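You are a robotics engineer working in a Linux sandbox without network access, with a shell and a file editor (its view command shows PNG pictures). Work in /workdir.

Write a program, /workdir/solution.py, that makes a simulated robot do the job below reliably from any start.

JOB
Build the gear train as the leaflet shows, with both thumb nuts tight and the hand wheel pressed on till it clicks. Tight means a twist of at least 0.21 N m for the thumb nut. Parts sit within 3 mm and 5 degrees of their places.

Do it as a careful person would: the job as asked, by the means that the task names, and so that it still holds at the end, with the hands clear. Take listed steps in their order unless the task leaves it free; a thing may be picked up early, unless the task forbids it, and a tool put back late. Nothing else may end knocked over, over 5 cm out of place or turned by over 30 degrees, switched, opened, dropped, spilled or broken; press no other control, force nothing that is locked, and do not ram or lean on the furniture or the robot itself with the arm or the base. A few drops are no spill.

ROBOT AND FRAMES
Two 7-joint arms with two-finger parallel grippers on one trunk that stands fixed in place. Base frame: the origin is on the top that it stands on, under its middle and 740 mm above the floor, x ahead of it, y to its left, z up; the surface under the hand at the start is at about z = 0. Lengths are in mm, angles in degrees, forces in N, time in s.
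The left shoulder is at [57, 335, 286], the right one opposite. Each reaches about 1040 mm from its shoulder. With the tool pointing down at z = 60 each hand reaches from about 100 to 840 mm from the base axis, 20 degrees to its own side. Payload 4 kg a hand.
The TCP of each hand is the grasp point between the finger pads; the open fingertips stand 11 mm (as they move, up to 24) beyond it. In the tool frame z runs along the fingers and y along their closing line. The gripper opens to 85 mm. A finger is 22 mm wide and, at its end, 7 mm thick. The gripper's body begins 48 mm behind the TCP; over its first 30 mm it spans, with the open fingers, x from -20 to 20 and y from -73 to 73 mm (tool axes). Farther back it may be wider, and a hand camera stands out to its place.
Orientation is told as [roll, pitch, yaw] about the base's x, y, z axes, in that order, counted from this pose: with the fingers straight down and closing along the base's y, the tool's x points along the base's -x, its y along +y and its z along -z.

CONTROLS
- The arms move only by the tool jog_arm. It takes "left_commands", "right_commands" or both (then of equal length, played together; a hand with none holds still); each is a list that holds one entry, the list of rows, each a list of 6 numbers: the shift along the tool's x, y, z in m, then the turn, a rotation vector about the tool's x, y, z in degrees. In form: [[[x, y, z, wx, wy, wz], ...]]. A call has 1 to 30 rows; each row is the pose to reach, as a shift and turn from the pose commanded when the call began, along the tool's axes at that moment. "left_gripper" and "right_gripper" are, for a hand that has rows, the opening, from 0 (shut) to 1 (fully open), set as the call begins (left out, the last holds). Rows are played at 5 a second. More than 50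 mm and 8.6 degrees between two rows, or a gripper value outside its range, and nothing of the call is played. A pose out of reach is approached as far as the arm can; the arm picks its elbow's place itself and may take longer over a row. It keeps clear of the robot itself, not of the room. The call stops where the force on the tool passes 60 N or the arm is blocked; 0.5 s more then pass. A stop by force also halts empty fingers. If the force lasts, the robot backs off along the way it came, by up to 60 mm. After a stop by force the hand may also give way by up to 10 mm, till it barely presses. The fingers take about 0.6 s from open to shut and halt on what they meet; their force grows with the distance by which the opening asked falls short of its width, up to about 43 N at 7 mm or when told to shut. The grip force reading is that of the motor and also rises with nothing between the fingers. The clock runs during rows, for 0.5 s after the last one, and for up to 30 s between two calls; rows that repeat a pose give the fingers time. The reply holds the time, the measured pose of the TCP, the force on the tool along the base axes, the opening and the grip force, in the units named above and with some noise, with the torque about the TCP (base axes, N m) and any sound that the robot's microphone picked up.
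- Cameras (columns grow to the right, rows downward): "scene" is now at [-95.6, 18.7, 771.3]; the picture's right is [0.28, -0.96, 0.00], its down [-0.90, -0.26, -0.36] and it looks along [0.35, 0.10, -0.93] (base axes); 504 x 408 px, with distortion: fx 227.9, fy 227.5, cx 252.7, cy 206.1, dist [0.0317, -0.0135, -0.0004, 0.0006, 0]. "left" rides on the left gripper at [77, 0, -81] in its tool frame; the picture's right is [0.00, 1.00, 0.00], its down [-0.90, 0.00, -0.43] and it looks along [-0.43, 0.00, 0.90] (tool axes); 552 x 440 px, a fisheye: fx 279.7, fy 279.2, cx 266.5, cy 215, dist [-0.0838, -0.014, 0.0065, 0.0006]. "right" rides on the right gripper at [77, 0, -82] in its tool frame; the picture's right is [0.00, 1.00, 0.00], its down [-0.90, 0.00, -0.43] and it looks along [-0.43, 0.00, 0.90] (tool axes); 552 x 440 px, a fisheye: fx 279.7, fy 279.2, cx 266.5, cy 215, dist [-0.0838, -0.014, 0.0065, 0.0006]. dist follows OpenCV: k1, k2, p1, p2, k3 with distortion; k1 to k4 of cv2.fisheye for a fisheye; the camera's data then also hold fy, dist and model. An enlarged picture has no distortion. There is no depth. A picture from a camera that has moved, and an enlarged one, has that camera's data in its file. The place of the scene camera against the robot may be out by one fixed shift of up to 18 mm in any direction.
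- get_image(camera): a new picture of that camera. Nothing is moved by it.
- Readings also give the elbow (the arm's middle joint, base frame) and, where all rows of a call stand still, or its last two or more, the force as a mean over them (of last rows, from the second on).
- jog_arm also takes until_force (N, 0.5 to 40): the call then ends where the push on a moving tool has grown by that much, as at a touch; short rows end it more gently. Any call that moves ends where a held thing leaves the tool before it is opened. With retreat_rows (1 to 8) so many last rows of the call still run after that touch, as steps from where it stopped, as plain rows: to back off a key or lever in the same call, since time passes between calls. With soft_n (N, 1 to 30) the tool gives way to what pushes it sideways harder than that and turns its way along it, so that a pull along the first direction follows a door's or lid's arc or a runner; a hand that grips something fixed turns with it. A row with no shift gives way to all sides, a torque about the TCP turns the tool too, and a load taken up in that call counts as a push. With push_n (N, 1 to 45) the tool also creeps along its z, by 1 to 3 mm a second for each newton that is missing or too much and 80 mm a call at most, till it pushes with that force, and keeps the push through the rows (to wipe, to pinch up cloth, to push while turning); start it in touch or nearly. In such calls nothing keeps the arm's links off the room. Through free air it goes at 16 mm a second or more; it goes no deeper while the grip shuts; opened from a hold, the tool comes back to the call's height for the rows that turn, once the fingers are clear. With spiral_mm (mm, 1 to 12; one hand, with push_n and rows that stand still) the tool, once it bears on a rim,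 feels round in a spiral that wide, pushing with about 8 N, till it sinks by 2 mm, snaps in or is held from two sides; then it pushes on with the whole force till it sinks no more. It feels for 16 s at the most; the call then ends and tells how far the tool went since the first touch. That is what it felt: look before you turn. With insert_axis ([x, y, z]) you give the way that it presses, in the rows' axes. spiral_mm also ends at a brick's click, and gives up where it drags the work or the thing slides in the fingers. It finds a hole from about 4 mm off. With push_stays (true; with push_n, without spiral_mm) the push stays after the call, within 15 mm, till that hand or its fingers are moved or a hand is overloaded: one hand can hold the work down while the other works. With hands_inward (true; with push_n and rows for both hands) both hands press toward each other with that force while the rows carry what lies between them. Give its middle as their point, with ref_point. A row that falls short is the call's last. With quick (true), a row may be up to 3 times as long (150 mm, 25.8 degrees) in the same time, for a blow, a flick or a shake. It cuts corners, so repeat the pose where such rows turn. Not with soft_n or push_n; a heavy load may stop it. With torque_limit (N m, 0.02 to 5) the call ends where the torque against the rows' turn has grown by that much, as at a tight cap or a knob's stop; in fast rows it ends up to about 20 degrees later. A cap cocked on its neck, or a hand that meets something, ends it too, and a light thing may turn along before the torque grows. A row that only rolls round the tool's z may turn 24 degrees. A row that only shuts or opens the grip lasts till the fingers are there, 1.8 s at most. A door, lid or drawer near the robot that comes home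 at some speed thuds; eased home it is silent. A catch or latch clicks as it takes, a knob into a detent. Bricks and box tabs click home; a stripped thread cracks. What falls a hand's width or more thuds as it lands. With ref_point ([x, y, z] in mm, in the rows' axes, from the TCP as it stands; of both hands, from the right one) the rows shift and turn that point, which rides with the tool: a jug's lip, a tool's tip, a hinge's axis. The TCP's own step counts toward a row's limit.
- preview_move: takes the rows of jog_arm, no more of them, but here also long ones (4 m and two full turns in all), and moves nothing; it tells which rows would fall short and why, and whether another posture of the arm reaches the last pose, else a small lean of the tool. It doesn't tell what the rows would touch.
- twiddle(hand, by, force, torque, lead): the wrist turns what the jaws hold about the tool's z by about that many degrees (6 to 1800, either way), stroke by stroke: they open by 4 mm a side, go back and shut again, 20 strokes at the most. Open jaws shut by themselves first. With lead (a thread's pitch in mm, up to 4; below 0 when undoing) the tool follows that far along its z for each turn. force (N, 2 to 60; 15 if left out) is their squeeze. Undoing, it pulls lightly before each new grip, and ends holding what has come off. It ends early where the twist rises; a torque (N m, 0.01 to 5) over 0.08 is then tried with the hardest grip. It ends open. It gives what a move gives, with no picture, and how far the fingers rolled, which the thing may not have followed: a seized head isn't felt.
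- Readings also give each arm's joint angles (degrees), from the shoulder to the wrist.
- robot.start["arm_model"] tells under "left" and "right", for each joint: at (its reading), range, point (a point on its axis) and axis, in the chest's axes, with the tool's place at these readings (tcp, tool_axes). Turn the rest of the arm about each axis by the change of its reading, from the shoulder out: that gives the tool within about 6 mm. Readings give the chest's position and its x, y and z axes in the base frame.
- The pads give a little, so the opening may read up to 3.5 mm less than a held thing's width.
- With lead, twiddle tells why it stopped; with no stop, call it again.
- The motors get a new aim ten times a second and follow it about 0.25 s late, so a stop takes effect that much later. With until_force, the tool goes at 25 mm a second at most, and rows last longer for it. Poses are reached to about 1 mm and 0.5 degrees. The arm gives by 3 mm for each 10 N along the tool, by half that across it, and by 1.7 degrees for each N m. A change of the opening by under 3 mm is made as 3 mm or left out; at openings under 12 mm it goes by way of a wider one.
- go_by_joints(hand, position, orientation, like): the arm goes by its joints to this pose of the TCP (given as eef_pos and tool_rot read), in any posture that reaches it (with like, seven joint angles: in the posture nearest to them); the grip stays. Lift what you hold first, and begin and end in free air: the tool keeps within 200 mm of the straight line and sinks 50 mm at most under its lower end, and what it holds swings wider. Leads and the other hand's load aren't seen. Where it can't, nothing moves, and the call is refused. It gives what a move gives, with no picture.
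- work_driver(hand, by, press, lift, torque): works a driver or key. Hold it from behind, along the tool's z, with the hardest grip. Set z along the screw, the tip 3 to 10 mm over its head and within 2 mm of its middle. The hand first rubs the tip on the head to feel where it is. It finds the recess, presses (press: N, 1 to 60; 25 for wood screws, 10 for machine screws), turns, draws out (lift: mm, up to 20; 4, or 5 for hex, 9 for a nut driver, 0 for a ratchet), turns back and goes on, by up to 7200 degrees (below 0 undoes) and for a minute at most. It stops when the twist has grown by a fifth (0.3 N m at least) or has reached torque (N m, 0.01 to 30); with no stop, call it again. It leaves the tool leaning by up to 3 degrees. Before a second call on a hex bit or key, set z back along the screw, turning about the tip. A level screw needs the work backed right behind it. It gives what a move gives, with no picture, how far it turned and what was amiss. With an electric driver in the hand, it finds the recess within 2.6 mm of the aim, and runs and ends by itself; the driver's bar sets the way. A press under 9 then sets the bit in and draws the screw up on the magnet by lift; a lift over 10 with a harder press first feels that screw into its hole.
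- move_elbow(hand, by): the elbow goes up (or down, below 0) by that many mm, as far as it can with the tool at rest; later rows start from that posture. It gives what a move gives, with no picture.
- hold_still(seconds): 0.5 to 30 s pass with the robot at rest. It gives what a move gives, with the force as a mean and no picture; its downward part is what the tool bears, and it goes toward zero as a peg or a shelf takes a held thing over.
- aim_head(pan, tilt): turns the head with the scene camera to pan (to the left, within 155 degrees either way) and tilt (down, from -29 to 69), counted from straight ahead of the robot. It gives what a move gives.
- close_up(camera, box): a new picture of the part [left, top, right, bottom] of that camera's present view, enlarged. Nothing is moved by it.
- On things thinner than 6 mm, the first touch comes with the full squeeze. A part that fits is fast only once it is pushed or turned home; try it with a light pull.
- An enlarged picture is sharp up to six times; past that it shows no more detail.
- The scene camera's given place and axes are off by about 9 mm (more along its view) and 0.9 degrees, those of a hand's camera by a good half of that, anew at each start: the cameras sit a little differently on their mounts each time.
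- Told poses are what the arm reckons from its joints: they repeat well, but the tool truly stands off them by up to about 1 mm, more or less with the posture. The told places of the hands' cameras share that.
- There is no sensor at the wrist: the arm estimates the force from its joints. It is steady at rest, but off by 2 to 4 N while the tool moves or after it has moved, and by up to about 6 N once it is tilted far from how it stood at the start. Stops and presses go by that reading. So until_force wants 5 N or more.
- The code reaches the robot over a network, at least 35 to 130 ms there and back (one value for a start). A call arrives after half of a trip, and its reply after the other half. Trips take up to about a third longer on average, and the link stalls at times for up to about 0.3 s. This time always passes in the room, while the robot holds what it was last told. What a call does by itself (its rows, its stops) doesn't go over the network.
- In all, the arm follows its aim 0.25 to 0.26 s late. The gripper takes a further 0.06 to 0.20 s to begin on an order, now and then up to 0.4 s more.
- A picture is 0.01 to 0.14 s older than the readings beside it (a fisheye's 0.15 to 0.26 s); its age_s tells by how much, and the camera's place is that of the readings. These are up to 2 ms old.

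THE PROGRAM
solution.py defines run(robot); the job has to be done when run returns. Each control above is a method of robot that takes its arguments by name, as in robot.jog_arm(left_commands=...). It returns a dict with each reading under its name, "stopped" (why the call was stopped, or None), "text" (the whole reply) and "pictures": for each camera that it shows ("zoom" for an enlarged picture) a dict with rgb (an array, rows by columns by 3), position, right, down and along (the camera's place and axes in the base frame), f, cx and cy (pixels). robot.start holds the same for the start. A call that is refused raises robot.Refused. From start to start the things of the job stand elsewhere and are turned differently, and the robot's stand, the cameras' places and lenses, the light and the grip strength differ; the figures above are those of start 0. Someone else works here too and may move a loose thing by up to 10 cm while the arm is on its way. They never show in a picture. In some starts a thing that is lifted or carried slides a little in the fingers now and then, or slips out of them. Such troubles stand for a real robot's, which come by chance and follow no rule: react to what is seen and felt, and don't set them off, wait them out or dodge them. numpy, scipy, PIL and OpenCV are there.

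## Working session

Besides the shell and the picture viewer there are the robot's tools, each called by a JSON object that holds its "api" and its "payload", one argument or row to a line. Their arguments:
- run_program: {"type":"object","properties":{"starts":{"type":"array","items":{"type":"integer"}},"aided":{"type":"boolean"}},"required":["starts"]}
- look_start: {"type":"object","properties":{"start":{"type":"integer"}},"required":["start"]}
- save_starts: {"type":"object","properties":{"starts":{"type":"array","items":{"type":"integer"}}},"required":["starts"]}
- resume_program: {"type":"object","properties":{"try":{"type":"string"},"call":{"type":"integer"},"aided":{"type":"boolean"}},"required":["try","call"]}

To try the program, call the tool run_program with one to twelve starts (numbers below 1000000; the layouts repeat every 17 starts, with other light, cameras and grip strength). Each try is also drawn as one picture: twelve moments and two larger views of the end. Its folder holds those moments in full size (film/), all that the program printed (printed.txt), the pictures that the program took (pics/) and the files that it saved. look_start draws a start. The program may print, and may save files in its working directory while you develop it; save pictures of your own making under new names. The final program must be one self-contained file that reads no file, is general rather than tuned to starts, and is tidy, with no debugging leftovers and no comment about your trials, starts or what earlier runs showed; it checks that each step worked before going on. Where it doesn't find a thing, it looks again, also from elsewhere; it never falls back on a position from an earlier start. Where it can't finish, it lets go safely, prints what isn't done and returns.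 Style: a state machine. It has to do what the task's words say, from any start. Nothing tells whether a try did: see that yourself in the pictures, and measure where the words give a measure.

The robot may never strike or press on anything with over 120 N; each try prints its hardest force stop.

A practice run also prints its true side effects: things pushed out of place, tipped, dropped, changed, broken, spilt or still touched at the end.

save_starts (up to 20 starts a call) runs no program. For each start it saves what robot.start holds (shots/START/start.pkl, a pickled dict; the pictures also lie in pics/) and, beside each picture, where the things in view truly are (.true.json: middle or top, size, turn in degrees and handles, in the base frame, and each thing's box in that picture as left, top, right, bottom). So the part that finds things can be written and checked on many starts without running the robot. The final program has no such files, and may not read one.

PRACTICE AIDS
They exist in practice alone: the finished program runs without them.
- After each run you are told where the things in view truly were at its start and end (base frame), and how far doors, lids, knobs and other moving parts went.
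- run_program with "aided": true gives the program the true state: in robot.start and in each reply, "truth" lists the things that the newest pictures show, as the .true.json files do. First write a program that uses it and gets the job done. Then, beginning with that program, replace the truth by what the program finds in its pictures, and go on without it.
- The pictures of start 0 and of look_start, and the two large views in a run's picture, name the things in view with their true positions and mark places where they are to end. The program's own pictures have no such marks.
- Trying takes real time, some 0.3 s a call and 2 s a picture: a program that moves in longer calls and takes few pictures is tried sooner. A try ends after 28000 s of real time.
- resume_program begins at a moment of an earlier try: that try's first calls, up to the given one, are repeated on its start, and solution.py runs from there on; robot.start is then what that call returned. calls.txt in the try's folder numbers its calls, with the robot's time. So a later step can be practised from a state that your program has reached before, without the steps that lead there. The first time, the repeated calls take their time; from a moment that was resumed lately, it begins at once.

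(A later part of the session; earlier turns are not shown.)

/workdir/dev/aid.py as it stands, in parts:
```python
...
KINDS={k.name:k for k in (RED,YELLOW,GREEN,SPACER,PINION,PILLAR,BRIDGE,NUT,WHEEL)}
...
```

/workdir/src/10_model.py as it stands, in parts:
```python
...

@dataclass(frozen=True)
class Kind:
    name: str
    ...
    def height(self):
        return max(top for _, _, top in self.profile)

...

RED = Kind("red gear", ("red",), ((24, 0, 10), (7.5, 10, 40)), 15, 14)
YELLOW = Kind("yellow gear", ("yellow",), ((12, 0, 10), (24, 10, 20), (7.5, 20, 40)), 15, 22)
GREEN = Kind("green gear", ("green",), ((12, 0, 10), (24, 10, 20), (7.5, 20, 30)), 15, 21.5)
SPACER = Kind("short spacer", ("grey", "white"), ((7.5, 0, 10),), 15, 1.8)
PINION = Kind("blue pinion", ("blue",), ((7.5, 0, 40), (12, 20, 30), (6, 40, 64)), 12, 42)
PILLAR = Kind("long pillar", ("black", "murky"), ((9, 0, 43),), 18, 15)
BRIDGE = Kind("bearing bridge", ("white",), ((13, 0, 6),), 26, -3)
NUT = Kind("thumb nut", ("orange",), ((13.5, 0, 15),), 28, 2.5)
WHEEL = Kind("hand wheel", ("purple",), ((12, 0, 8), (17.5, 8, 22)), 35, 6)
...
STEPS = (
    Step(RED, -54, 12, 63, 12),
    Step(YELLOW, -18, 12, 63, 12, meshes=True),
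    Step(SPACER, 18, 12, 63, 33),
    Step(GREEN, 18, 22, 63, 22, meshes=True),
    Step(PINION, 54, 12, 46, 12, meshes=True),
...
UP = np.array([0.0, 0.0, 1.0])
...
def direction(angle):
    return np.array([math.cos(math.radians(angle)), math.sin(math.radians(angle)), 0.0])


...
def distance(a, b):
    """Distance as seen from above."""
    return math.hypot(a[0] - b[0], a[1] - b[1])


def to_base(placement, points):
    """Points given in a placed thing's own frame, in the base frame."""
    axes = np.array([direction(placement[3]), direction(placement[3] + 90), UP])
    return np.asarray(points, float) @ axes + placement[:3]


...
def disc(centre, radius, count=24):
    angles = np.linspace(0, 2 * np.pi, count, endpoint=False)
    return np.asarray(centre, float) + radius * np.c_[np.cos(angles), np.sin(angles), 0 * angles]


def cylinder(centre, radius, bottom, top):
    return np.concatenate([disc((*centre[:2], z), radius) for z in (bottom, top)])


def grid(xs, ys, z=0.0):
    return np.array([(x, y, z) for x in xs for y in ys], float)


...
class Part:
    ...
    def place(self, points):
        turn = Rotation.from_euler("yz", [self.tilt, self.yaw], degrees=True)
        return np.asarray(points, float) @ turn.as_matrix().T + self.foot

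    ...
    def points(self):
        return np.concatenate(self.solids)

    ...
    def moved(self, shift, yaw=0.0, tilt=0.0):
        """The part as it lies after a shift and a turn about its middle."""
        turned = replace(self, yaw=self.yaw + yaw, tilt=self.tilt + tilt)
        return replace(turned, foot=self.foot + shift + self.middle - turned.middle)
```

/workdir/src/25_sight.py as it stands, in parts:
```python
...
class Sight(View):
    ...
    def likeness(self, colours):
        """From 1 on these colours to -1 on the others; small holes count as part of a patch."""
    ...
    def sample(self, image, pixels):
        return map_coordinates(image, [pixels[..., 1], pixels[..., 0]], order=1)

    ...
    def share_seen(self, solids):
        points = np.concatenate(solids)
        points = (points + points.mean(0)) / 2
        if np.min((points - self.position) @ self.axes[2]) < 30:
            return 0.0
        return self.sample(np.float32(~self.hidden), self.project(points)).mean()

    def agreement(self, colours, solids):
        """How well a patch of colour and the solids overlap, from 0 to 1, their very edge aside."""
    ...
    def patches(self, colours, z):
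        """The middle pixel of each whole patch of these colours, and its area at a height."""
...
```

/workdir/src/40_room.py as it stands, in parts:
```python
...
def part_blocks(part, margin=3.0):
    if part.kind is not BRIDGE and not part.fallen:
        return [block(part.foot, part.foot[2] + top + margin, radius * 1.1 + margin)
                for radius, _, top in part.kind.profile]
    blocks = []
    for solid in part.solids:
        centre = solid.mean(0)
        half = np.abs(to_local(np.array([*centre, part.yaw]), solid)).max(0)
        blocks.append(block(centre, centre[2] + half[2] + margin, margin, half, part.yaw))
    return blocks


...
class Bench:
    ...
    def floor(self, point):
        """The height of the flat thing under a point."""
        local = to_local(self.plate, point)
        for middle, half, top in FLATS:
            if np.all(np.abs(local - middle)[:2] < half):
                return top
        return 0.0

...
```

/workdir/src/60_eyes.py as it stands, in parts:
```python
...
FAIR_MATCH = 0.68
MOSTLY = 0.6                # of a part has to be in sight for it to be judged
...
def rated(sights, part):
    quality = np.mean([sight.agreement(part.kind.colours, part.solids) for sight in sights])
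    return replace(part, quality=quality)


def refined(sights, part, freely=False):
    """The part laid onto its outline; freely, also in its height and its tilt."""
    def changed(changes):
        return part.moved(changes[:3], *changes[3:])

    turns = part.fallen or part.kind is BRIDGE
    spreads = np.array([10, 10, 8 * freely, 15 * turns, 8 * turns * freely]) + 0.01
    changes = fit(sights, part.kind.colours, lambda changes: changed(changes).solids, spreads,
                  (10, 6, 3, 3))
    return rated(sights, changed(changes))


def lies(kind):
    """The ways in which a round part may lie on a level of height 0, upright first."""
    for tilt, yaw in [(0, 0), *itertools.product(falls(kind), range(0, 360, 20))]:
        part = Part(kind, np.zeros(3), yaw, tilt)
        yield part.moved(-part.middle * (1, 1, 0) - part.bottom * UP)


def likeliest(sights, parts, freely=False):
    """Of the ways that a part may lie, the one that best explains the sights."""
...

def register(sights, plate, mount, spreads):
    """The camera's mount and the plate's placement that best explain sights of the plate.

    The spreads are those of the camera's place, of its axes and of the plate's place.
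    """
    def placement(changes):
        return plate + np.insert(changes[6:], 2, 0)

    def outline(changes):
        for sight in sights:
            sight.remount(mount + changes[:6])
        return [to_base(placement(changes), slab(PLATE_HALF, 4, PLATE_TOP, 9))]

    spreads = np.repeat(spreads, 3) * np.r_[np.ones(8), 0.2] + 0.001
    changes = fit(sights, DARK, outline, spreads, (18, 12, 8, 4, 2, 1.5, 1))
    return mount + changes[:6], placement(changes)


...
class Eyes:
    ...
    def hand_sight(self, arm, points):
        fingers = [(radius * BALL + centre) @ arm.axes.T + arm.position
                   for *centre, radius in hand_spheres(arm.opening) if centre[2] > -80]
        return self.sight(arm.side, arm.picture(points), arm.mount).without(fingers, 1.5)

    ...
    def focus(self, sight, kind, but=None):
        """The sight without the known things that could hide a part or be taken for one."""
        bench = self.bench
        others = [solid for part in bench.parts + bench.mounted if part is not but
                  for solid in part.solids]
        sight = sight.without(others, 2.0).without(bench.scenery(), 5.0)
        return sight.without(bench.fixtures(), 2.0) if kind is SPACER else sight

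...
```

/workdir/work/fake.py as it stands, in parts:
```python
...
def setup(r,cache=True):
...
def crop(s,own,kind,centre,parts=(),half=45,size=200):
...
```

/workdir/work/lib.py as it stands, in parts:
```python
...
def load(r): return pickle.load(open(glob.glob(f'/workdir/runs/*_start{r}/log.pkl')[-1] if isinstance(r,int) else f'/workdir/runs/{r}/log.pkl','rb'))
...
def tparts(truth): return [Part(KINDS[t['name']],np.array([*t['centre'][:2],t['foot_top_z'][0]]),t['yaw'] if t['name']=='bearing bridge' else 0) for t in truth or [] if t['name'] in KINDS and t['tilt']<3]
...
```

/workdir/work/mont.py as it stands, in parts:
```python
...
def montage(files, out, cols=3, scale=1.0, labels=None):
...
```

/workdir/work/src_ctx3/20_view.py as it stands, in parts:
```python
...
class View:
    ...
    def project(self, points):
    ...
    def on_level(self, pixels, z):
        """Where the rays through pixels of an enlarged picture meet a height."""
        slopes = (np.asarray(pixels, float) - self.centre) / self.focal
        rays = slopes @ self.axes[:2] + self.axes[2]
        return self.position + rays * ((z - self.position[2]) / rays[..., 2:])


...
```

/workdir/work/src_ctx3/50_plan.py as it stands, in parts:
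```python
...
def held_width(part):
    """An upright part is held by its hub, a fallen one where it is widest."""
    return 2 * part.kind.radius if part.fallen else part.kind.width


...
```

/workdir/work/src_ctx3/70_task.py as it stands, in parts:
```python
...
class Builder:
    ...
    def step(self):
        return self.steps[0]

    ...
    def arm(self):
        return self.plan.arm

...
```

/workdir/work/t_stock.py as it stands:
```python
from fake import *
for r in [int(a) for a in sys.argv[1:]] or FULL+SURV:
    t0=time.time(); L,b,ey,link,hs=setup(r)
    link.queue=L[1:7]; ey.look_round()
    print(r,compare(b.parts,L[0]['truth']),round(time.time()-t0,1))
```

View /workdir/work/m.png

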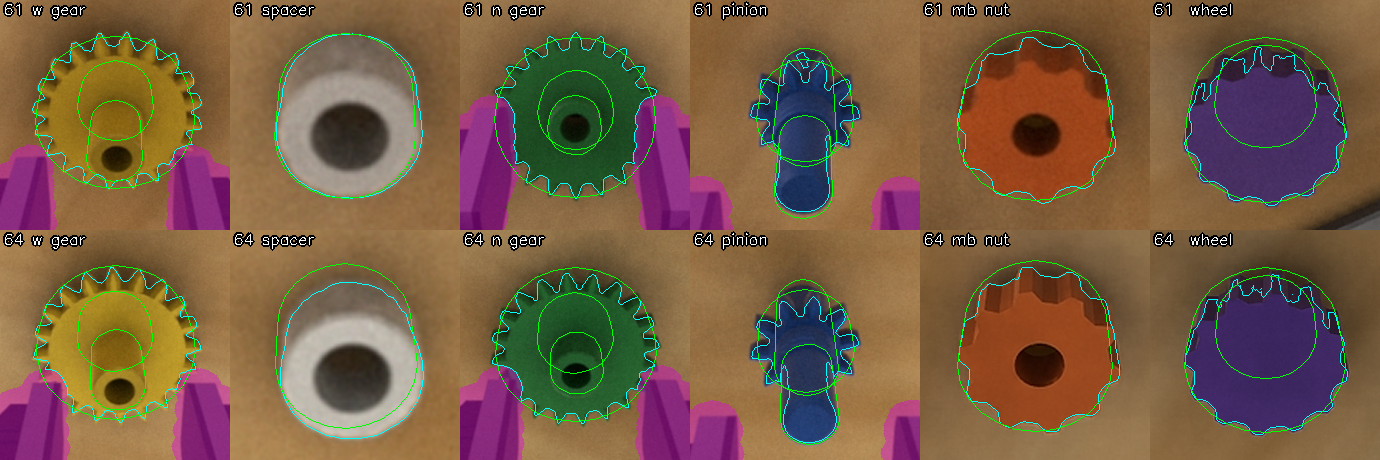

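```bash
cd /workdir/work; cat > t_tune.py <<'E'
import sys; sys.argv+=['x']
from t_conf import *
D={}
for r in FULL:
    L,b,ey,link,hs=setup(r)
    for i,e in enumerate(L):
        if e['tag']=='confirm' and L[i+1]['tag']=='note' and e['kind']!='bearing bridge':
            s=hs(e); k=KINDS[e['kind']]; s.likeness(k.colours); s.gaps=None
            t=min([p for p in tparts(e['truth']) if p.kind is k],key=lambda p:distance(p.foot,s.position))
            D.setdefault(k,[]).append((s,t,b.arms[e['cam']=='right'].axes))
def test(k,prof,reaches):
    kk=replace(k,profile=prof or k.profile); R=[]
    for s,t,ax in D[k]:
        p=Part(kk,t.foot+(2,-2,0)); c=fit([s],kk.colours,lambda c:p.moved(np.r_[c,0]).solids,(10,10),reaches); q=p.moved(np.r_[c,0])
        R.append([*((q.foot-t.foot)@ax)[:2],s.agreement(kk.colours,q.solids)])
    R=np.array(R); print(k.name,prof,reaches,R.mean(0),R.std(0)[:2],R[:,2].min().round(2))
A=(10,6,3,3);B=(10,6,6,6)
for k in(RED,YELLOW,GREEN):
    for rad in(24,23,22.5):
        for re_ in(B,) if rad!=24 else (A,B): test(k,tuple((rad if r==24 else r,b,t) for r,b,t in k.profile),re_)
for re_ in(A,B):
    for k in(SPACER,PINION,PILLAR,NUT,WHEEL): test(k,None,re_)
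test(NUT,((9,0,4),(13,4,15)),B);test(NUT,((9,0,6),(13,6,15)),B);test(WHEEL,((12,0,10),(16.5,10,22)),B);test(WHEEL,((11,0,8),(16.5,8,22)),B)
test(PINION,((7.5,0,40),(11,20,30),(5.5,40,64)),B);test(PINION,((7,0,40),(12,20,30),(5.5,40,63)),B)
E
python3 t_tune.py
```

```text
red gear ((24, 0, 10), (7.5, 10, 40)) (10, 6, 3, 3) [0.22 0.16 0.9 ] [0.71 0.37] 0.88
red gear ((24, 0, 10), (7.5, 10, 40)) (10, 6, 6, 6) [-0.11  0.16  0.9 ] [0.68 0.33] 0.89
red gear ((23, 0, 10), (7.5, 10, 40)) (10, 6, 6, 6) [0.34 0.13 0.92] [0.43 0.29] 0.92
red gear ((22.5, 0, 10), (7.5, 10, 40)) (10, 6, 6, 6) [0.61 0.08 0.93] [0.42 0.25] 0.92
yellow gear ((12, 0, 10), (24, 10, 20), (7.5, 20, 40)) (10, 6, 3, 3) [1.44 0.33 0.92] [0.6  0.62] 0.91
yellow gear ((12, 0, 10), (24, 10, 20), (7.5, 20, 40)) (10, 6, 6, 6) [0.82 0.15 0.92] [0.51 0.56] 0.92
yellow gear ((12, 0, 10), (23, 10, 20), (7.5, 20, 40)) (10, 6, 6, 6) [0.89 0.11 0.93] [0.5  0.64] 0.93
yellow gear ((12, 0, 10), (22.5, 10, 20), (7.5, 20, 40)) (10, 6, 6, 6) [0.94 0.12 0.93] [0.49 0.58] 0.92
green gear ((12, 0, 10), (24, 10, 20), (7.5, 20, 30)) (10, 6, 3, 3) [1.61 0.59 0.89] [0.53 0.8 ] 0.87
green gear ((12, 0, 10), (24, 10, 20), (7.5, 20, 30)) (10, 6, 6, 6) [1.11 0.34 0.9 ] [0.62 0.62] 0.89
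green gear ((12, 0, 10), (23, 10, 20), (7.5, 20, 30)) (10, 6, 6, 6) [1.15 0.2  0.92] [0.68 0.49] 0.91
green gear ((12, 0, 10), (22.5, 10, 20), (7.5, 20, 30)) (10, 6, 6, 6) [1.08 0.19 0.92] [0.63 0.5 ] 0.91
short spacer None (10, 6, 3, 3) [-0.77 -0.04  0.99] [0.68 0.51] 0.97
blue pinion None (10, 6, 3, 3) [ 0.04 -0.04  0.85] [0.42 0.36] 0.78
long pillar None (10, 6, 3, 3) [-0.05  0.25  0.98] [0.46 0.64] 0.93
thumb nut None (10, 6, 3, 3) [-1.04 -0.05  0.95] [0.6  0.53] 0.94
hand wheel None (10, 6, 3, 3) [-0.43 -0.03  0.9 ] [0.41 0.59] 0.87
short spacer None (10, 6, 6, 6) [-0.78 -0.04  0.99] [0.68 0.51] 0.97
blue pinion None (10, 6, 6, 6) [-0.45  0.01  0.85] [0.5  0.33] 0.78
long pillar None (10, 6, 6, 6) [-0.08  0.24  0.98] [0.49 0.62] 0.93
thumb nut None (10, 6, 6, 6) [-1.07 -0.01  0.95] [0.6  0.41] 0.94
hand wheel None (10, 6, 6, 6) [-1.38  0.01  0.91] [0.44 0.63] 0.89
thumb nut ((9, 0, 4), (13, 4, 15)) (10, 6, 6, 6) [-0.22  0.    0.98] [0.58 0.39] 0.98
thumb nut ((9, 0, 6), (13, 6, 15)) (10, 6, 6, 6) [0.19 0.01 0.98] [0.59 0.39] 0.97
hand wheel ((12, 0, 10), (16.5, 10, 22)) (10, 6, 6, 6) [-1.2   0.02  0.96] [0.43 0.65] 0.94
hand wheel ((11, 0, 8), (16.5, 8, 22)) (10, 6, 6, 6) [-1.42  0.03  0.95] [0.44 0.65] 0.93
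blue pinion ((7.5, 0, 40), (11, 20, 30), (5.5, 40, 64)) (10, 6, 6, 6) [-0.49 -0.01  0.87] [0.51 0.35] 0.81
blue pinion ((7, 0, 40), (12, 20, 30), (5.5, 40, 63)) (10, 6, 6, 6) [-1.08 -0.    0.88] [0.55 0.32] 0.82
```

```bash
cd /workdir/work; python3 - <<'E'
s=open('t_tune.py').read()
s=s[:s.index('for k in(RED')]+'''
for t in(9,8):
  test(RED,((23,0,t),(7.5,t,40)),B);test(YELLOW,((12,0,10),(23,10,10+t),(7.5,10+t,40)),B);test(GREEN,((12,0,10),(23,10,10+t),(7.5,10+t,30)),B)
test(WHEEL,((9,0,12),(16.5,12,22)),B);test(WHEEL,((10,0,10),(16.5,10,22)),B);test(PINION,((7.5,0,40),(11,20,28),(5.5,40,64)),B);test(SPACER,((7.5,0,10.5),),B)
'''
exec(s)
E
```

```text
red gear ((23, 0, 9), (7.5, 9, 40)) (10, 6, 6, 6) [0.34 0.08 0.93] [0.42 0.23] 0.92
yellow gear ((12, 0, 10), (23, 10, 19), (7.5, 19, 40)) (10, 6, 6, 6) [0.54 0.15 0.93] [0.45 0.62] 0.93
green gear ((12, 0, 10), (23, 10, 19), (7.5, 19, 30)) (10, 6, 6, 6) [0.71 0.22 0.92] [0.69 0.49] 0.91
red gear ((23, 0, 8), (7.5, 8, 40)) (10, 6, 6, 6) [0.21 0.09 0.93] [0.35 0.2 ] 0.92
yellow gear ((12, 0, 10), (23, 10, 18), (7.5, 18, 40)) (10, 6, 6, 6) [0.27 0.15 0.93] [0.43 0.6 ] 0.92
green gear ((12, 0, 10), (23, 10, 18), (7.5, 18, 30)) (10, 6, 6, 6) [0.36 0.23 0.92] [0.72 0.5 ] 0.92
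hand wheel ((9, 0, 12), (16.5, 12, 22)) (10, 6, 6, 6) [-0.7   0.01  0.96] [0.4  0.64] 0.95
hand wheel ((10, 0, 10), (16.5, 10, 22)) (10, 6, 6, 6) [-1.06 -0.    0.96] [0.4  0.64] 0.94
blue pinion ((7.5, 0, 40), (11, 20, 28), (5.5, 40, 64)) (10, 6, 6, 6) [-0.54 -0.02  0.86] [0.51 0.34] 0.81
short spacer ((7.5, 0, 10.5),) (10, 6, 6, 6) [-0.62 -0.04  0.99] [0.68 0.51] 0.96
```

```bash
cd /workdir; python3 - <<'E'
s=open('src/10_model.py').read()
a=s.index('RED = Kind('); b=s.index('@dataclass(frozen=True)\nclass Step')
s=s[:a]+'''RED = Kind("red gear", ("red",), ((23, 0, 8), (7.5, 8, 40)), 15, 14)
YELLOW = Kind("yellow gear", ("yellow",), ((12, 0, 10), (23, 10, 18), (7.5, 18, 40)), 15, 22)
GREEN = Kind("green gear", ("green",), ((12, 0, 10), (23, 10, 18), (7.5, 18, 30)), 15, 21.5)
SPACER = Kind("short spacer", ("grey", "white"), ((7.5, 0, 10),), 15, 1.8)
PINION = Kind("blue pinion", ("blue",), ((7.5, 0, 40), (11.5, 20, 28), (5.8, 40, 64)), 12, 42)
PILLAR = Kind("long pillar", ("black", "murky"), ((9, 0, 43),), 18, 15)
BRIDGE = Kind("bearing bridge", ("white",), ((13, 0, 6),), 26, -3)
NUT = Kind("thumb nut", ("orange",), ((9, 0, 5), (13, 5, 15)), 28, 2.5)
WHEEL = Kind("hand wheel", ("purple",), ((9, 0, 12), (16.5, 12, 22)), 35, 6)
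TEETH_OUT = 1.12            # teeth and lobes stand so far out, relative to the profiles


'''+s[b:]
open('src/10_model.py','w').write(s)
s=open('src/40_room.py').read()
s=s.replace("radius * 1.1 + margin","radius * TEETH_OUT + margin")
open('src/40_room.py','w').write(s)
s=open('src/50_plan.py').read()
s=s.replace("return 2 * part.kind.radius if part.fallen","return 2 * TEETH_OUT * part.kind.radius - 1 if part.fallen")
open('src/50_plan.py','w').write(s)
s=open('src/60_eyes.py').read()
s=s.replace("(10, 6, 3, 3))","(10, 6, 6, 6))")
open('src/60_eyes.py','w').write(s)
E
cd work; python3 t_conf.py new | cut -c1-110 | awk 'NR<70'; python3 t_stock.py | grep -E "MISS|FALSE|T[0-9]"
```

```text
54 11 cal MISS thumb nut  1.0
54 12 cal MISS long pillar  1.0
54 13 cal MISS long pillar  1.0
54 13 cal MISS thumb nut  1.0
54 13 cal MISS thumb nut  1.0
54 14 cal MISS red gear  1.0
54 14 cal MISS blue pinion  1.0
54 15 cal MISS blue pinion  1.0
54 17 cal MISS blue pinion  1.0
54 38 confirm MISS yellow gear TARGET 0.0
54 46 confirm MISS thumb nut  1.0
54 s per picture 0.2
57 13 cal MISS short spacer  1.0
57 15 cal MISS green gear  1.0
57 15 cal OFF thumb nut  [ -8.9  -3.9 -13. ] 0.91 90
57 15 cal MISS hand wheel  1.0
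57 16 cal MISS long pillar  1.0
57 20 cal MISS short spacer  1.0
57 21 confirm MISS yellow gear  1.0
57 74 confirm MISS thumb nut TARGET 0.0
57 75 confirm MISS thumb nut TARGET 0.0
57 s per picture 0.24
61 11 cal MISS thumb nut  1.0
61 15 cal MISS bearing bridge  1.0
61 16 cal MISS red gear  1.0
61 16 cal MISS blue pinion  1.0
61 17 cal MISS blue pinion  1.0
61 19 cal MISS yellow gear  1.0
61 20 cal MISS bearing bridge  1.0
61 50 confirm MISS thumb nut  1.0
61 62 confirm MISS thumb nut  1.0
61 s per picture 0.21
62 12 cal MISS long pillar  1.0
62 16 cal OFF yellow gear  [21.4 -3.1 -8.2] 0.73 42
62 17 cal MISS red gear  1.0
62 18 cal MISS long pillar  1.0
62 20 cal MISS red gear  1.0
62 20 cal FALSE long pillar [739. 146.   9.] 0.81 90
62 s per picture 0.24
64 11 cal MISS thumb nut  1.0
64 12 cal MISS green gear  1.0
64 13 cal MISS green gear  1.0
64 14 cal MISS green gear  1.0
64 15 cal MISS bearing bridge  1.0
64 16 cal MISS thumb nut  1.0
64 20 cal MISS thumb nut  1.0
64 33 confirm OFF short spacer TARGET [-2.4  0.9 -0. ] 0.99 0
64 34 confirm MISS green gear  1.0
64 46 confirm MISS long pillar  1.0
64 51 confirm MISS long pillar TARGET 0.0
64 52 confirm MISS long pillar TARGET 0.0
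64 s per picture 0.25
66 11 cal MISS thumb nut  1.0
66 17 cal MISS red gear  1.0
66 17 cal MISS thumb nut  1.0
66 18 cal MISS long pillar  1.0
66 40 confirm MISS green gear TARGET 0.72
66 71 confirm MISS hand wheel  1.0
66 s per picture 0.21
('bearing bridge', np.False_) 6 [-0.45  0.19  1.  ] [0.53 0.44] 1.0
('bearing bridge', np.True_) 6 [-0.52  0.16  1.  ] [0.63 0.47] 1.0
('blue pinion', np.False_) 7 [-0.52 -0.02  0.87] [0.46 0.33] 0.8
('blue pinion', np.True_) 7 [-0.71  0.01  0.88] [0.63 0.26] 0.78
('green gear', np.False_) 8 [0.35 0.23 0.92] [0.73 0.51] 0.92
('green gear', np.True_) 9 [0.37 0.16 0.93] [0.65 0.3 ] 0.92
('hand wheel', np.False_) 6 [-0.7   0.01  0.96] [0.41 0.64] 0.95
('hand wheel', np.True_) 6 [-1.14 -0.01  0.96] [0.45 0.63] 0.95
('long pillar', np.False_) 13 [-0.06  0.24  0.98] [0.53 0.62] 0.93
('long pillar', np.True_) 13 [-0.06  0.26  0.98] [0.52 0.61] 0.88
61 red 1/93 yel 1/99 gre 1/96 sho 1/100 pin 1/86 lon 1/98 lon 2/94 bea 1/99 thu 1/100 MISS thumb nut[ 87. -27.   0.] han 1/99 1.1
70 red 1/95 yel 2/98 gre 0/97 sho 1/98 pin 1/89 MISS long pillar[ 89. -19.   0.] lon 1/98 bea 2/98 thu 2/100 thu 2/100 han 2/98 1.1
73 red 1/99 yel 11/93T125? gre 1/98 sho 1/99 pin 2/88 lon 1/95 lon 2/95 bea 2/100 thu 1/100 thu 1/100 han 1/99 1.6
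```

```bash
cd /workdir; cat >> src/60_eyes.py <<'E'

    def examine(self, part, sights):
        """Finds from sights on several sides how a part lies, and on what height."""
        bench, kind = self.bench, part.kind
        sights = [self.focus(sight, kind, but=part) for sight in sights]
        sights = [sight for sight in sights if sight.share_seen(part.solids) > MOSTLY]
        bench.parts.remove(part)
        if len(sights) > 1 and kind is BRIDGE:
            part = refined(sights, refined(sights, part, True), True)
        elif len(sights) > 1:
            middle = sighted(sights, part)
            part = likeliest(sights, [lie.moved(middle - lie.middle) for lie in lies(kind)], True)
        hovering = part.bottom - bench.floor(part.middle)
        if part.quality > FAIR_MATCH:
            bench.parts.append(replace(part.moved(-hovering * UP * (hovering < 4)), doubtful=False))

    def part_on_pin(self, arm, step):
        """The step's part at whatever height it sits on its pin; None if it is not there."""
        part = Part(step.kind, to_base(arm.plate, (step.station, 0, step.seat)), arm.plate[3])
        sight = self.hand_sight(arm, cylinder(part.foot, 20 + np.ptp(part.points[:, :2]) * 0, 0, 1))
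        part = max((rated([sight], part.moved(rise * UP)) for rise in range(-3, 60, 3)),
                   key=lambda part: part.quality)
        part = rated([sight], part.moved(fit([sight], step.kind.colours,
                                             lambda shift: part.moved(shift).solids,
                                             (0.05, 0.05, 5), (6, 6, 6))))
        return part if part.quality > 0.5 else None
E
python3 - <<'E'
s=open('/workdir/src/60_eyes.py').read()
s=s.replace("cylinder(part.foot, 20 + np.ptp(part.points[:, :2]) * 0, 0, 1)","np.concatenate([part.points, disc(part.middle, 55)])")
s=s.replace('''def register(''','''def sighted(sights, part):
    """Where the lines of sight through the patches nearest to a part meet."""
    weights, sums = 0.001 * np.eye(3), 0.001 * part.middle
    for sight in sights:
        seen = [sight.on_level(pixel, part.middle[2])
                for pixel, area in sight.patches(part.kind.colours, part.middle[2])
                if area > part.kind.radius ** 2]
        for point in sorted(seen, key=lambda point: distance(point, part.middle))[:1]:
            ray = (point - sight.position) / np.linalg.norm(point - sight.position)
            across = np.eye(3) - np.outer(ray, ray)
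            weights, sums = weights + across, sums + across @ point
    return np.linalg.solve(weights, sums)


def register(''',1)
open('/workdir/src/60_eyes.py','w').write(s)
E
cd work; cat > t_seat.py <<'E'
import sys; sys.argv+=['x']
from t_conf import *
for r in FULL:
    L,b,ey,link,hs=setup(r); row=str(r)
    for e in L:
        if e['tag']=='seat':
            a=b.arms[e['cam']=='right']; a.e=e; st=STEPS[e['step']]; p=ey.part_on_pin(a,st)
            row+=f" {st.kind.name[:3]} "+(f"{p.foot[2]-st.seat:.1f}/{p.quality*100:.0f}" if p else 'NONE')
    print(row)
for r in PART:
    L=load(r); print(r,[(i,e['tag'],e['cam']) for i,e in enumerate(L) if e['tag'] not in('cal','confirm','note','hold','seat','survey')],[(t['name'],t['centre'],t['tilt'],t['yaw']) for t in L[-1]['truth'] if t.get('tilt',0)>5])
E
python3 t_seat.py
```

```text
54 red -1.1/86 yel 0.2/92 sho NONE gre -0.7/91 blu 1.4/91 lon NONE lon -0.1/72 bea -0.9/99 thu -0.3/96 thu 0.9/95
57 red 2.6/84 yel 2.4/85 sho NONE gre -0.6/91 blu -0.2/93 lon -1.1/78 lon NONE bea 2.3/96 thu 0.8/98 thu 1.0/95
61 red 1.0/87 yel 0.8/86 sho NONE gre -0.7/92 blu -0.6/90 lon -1.4/63 lon -2.6/71 bea 1.5/91 thu -1.3/96 thu -0.4/95
62 red 0.6/87 yel 2.1/86 sho NONE gre 1.5/91 blu 0.3/92 lon -1.0/71 lon -0.2/77 bea -0.4/91 thu 0.6/96 thu 0.5/94
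64 red -1.4/87 yel 0.8/92 sho NONE gre -0.1/91 blu 3.2/93 lon 3.1/63 lon NONE bea 0.8/91 thu 0.3/96 thu -0.7/95
66 red 1.1/86 yel 2.9/87 sho NONE gre 0.3/91 blu -0.7/93 lon -0.3/69 lon -1.0/77 bea 0.7/92 thu 2.1/95 thu -1.1/97
20 [(28, 'refresh', 'scene'), (32, 'refresh', 'scene')] []
22 [(54, 'refresh', 'scene'), (55, 'refresh', 'scene')] []
27 [(59, 'refresh', 'scene'), (60, 'refresh', 'scene')] []
28 [(50, 'refresh', 'scene'), (51, 'lying', 'right'), (52, 'lying', 'right'), (53, 'lying', 'right')] [('long pillar', [292.0, 253.0, 8.0], 90, -8.0)]
```

```bash
cd /workdir/work; cat > t_seat2.py <<'E'
import sys; sys.argv+=['x']
from t_conf import *
ims=[];lab=[]
for r in FULL:
    L,b,ey,link,hs=setup(r)
    for e in L:
        st=STEPS[min(e['step'],10)]
        if e['tag']=='seat' and (st.kind is SPACER or e['step']==6 or e['step']==5 and r<62):
            s=hs(e); a=b.arms[e['cam']=='right']; t=Part(st.kind,to_base(a.plate,(st.station,0,st.seat)))
            ims.append(crop(s,s,st.kind,t.middle,[(t,(0,255,0))],28,200)); lab.append(f'{r}')
o=np.argsort([i for i in range(len(ims))]); montage(ims,'m.png',5,1.0,lab)
E
python3 t_seat2.py
```

```text
(no output)
```

View /workdir/work/m.png

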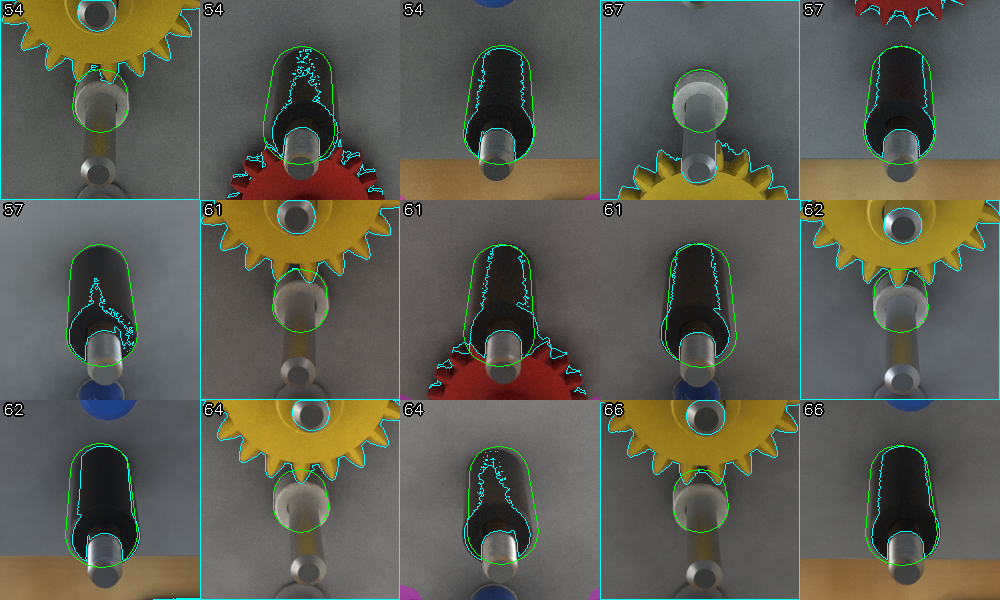

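```bash
cd /workdir/work; cat > t_seat3.py <<'E'
import sys; sys.argv+=['x']
from t_conf import *
def ratio(s,t):
    g=cv2.blur(s.rgb.min(2).astype(np.float32),(3,3))+5
    top=s.sample(g,s.project(disc(t.place((0,0,t.kind.height)),t.kind.radius-1.5,48)))
    px=s.project(t.place(grid((-12,-6,0),(-16,16))*(0,1,0)+grid((-6,0,6),(0,0))+(0,0,t.kind.height)))
    return np.percentile(top,[50,70])/np.median(s.sample(g,px))
for r in FULL:
    L,b,ey,link,hs=setup(r); row=f'{r}'
    for e in L:
        if e['tag']=='seat' and e['step'] in(1,2,5,6):
            s=hs(e); a=b.arms[e['cam']=='right']; st=STEPS[2 if e['step']==1 else e['step']]
            t=Part(st.kind,to_base(a.plate,(st.station,0,st.seat)),a.plate[3])
            row+=f" {e['step']}:{ratio(s,t)}"
            if e['step']==2: row+=f" neg{ratio(s,t.moved(36*direction(a.plate[3])))}"
    print(row)
E
python3 t_seat3.py
```

```text
54 1:[0.77 0.88] 2:[1.25 1.3 ] neg[0.78 0.87] 5:[0.35 0.67] 6:[0.26 0.27]
57 1:[0.84 0.87] 2:[1.49 1.63] neg[0.84 0.86] 5:[0.29 0.31] 6:[0.32 0.33]
61 1:[0.77 0.9 ] 2:[1.18 1.23] neg[0.77 0.88] 5:[0.39 0.49] 6:[0.46 0.74]
62 1:[0.8  0.91] 2:[1.32 1.39] neg[0.69 0.85] 5:[0.38 0.47] 6:[0.3  0.53]
64 1:[0.75 0.89] 2:[1.22 1.28] neg[0.78 0.89] 5:[0.34 0.6 ] 6:[0.37 0.68]
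66 1:[0.77 0.9 ] 2:[1.27 1.3 ] neg[0.81 0.9 ] 5:[0.32 0.34] 6:[0.27 0.33]
```

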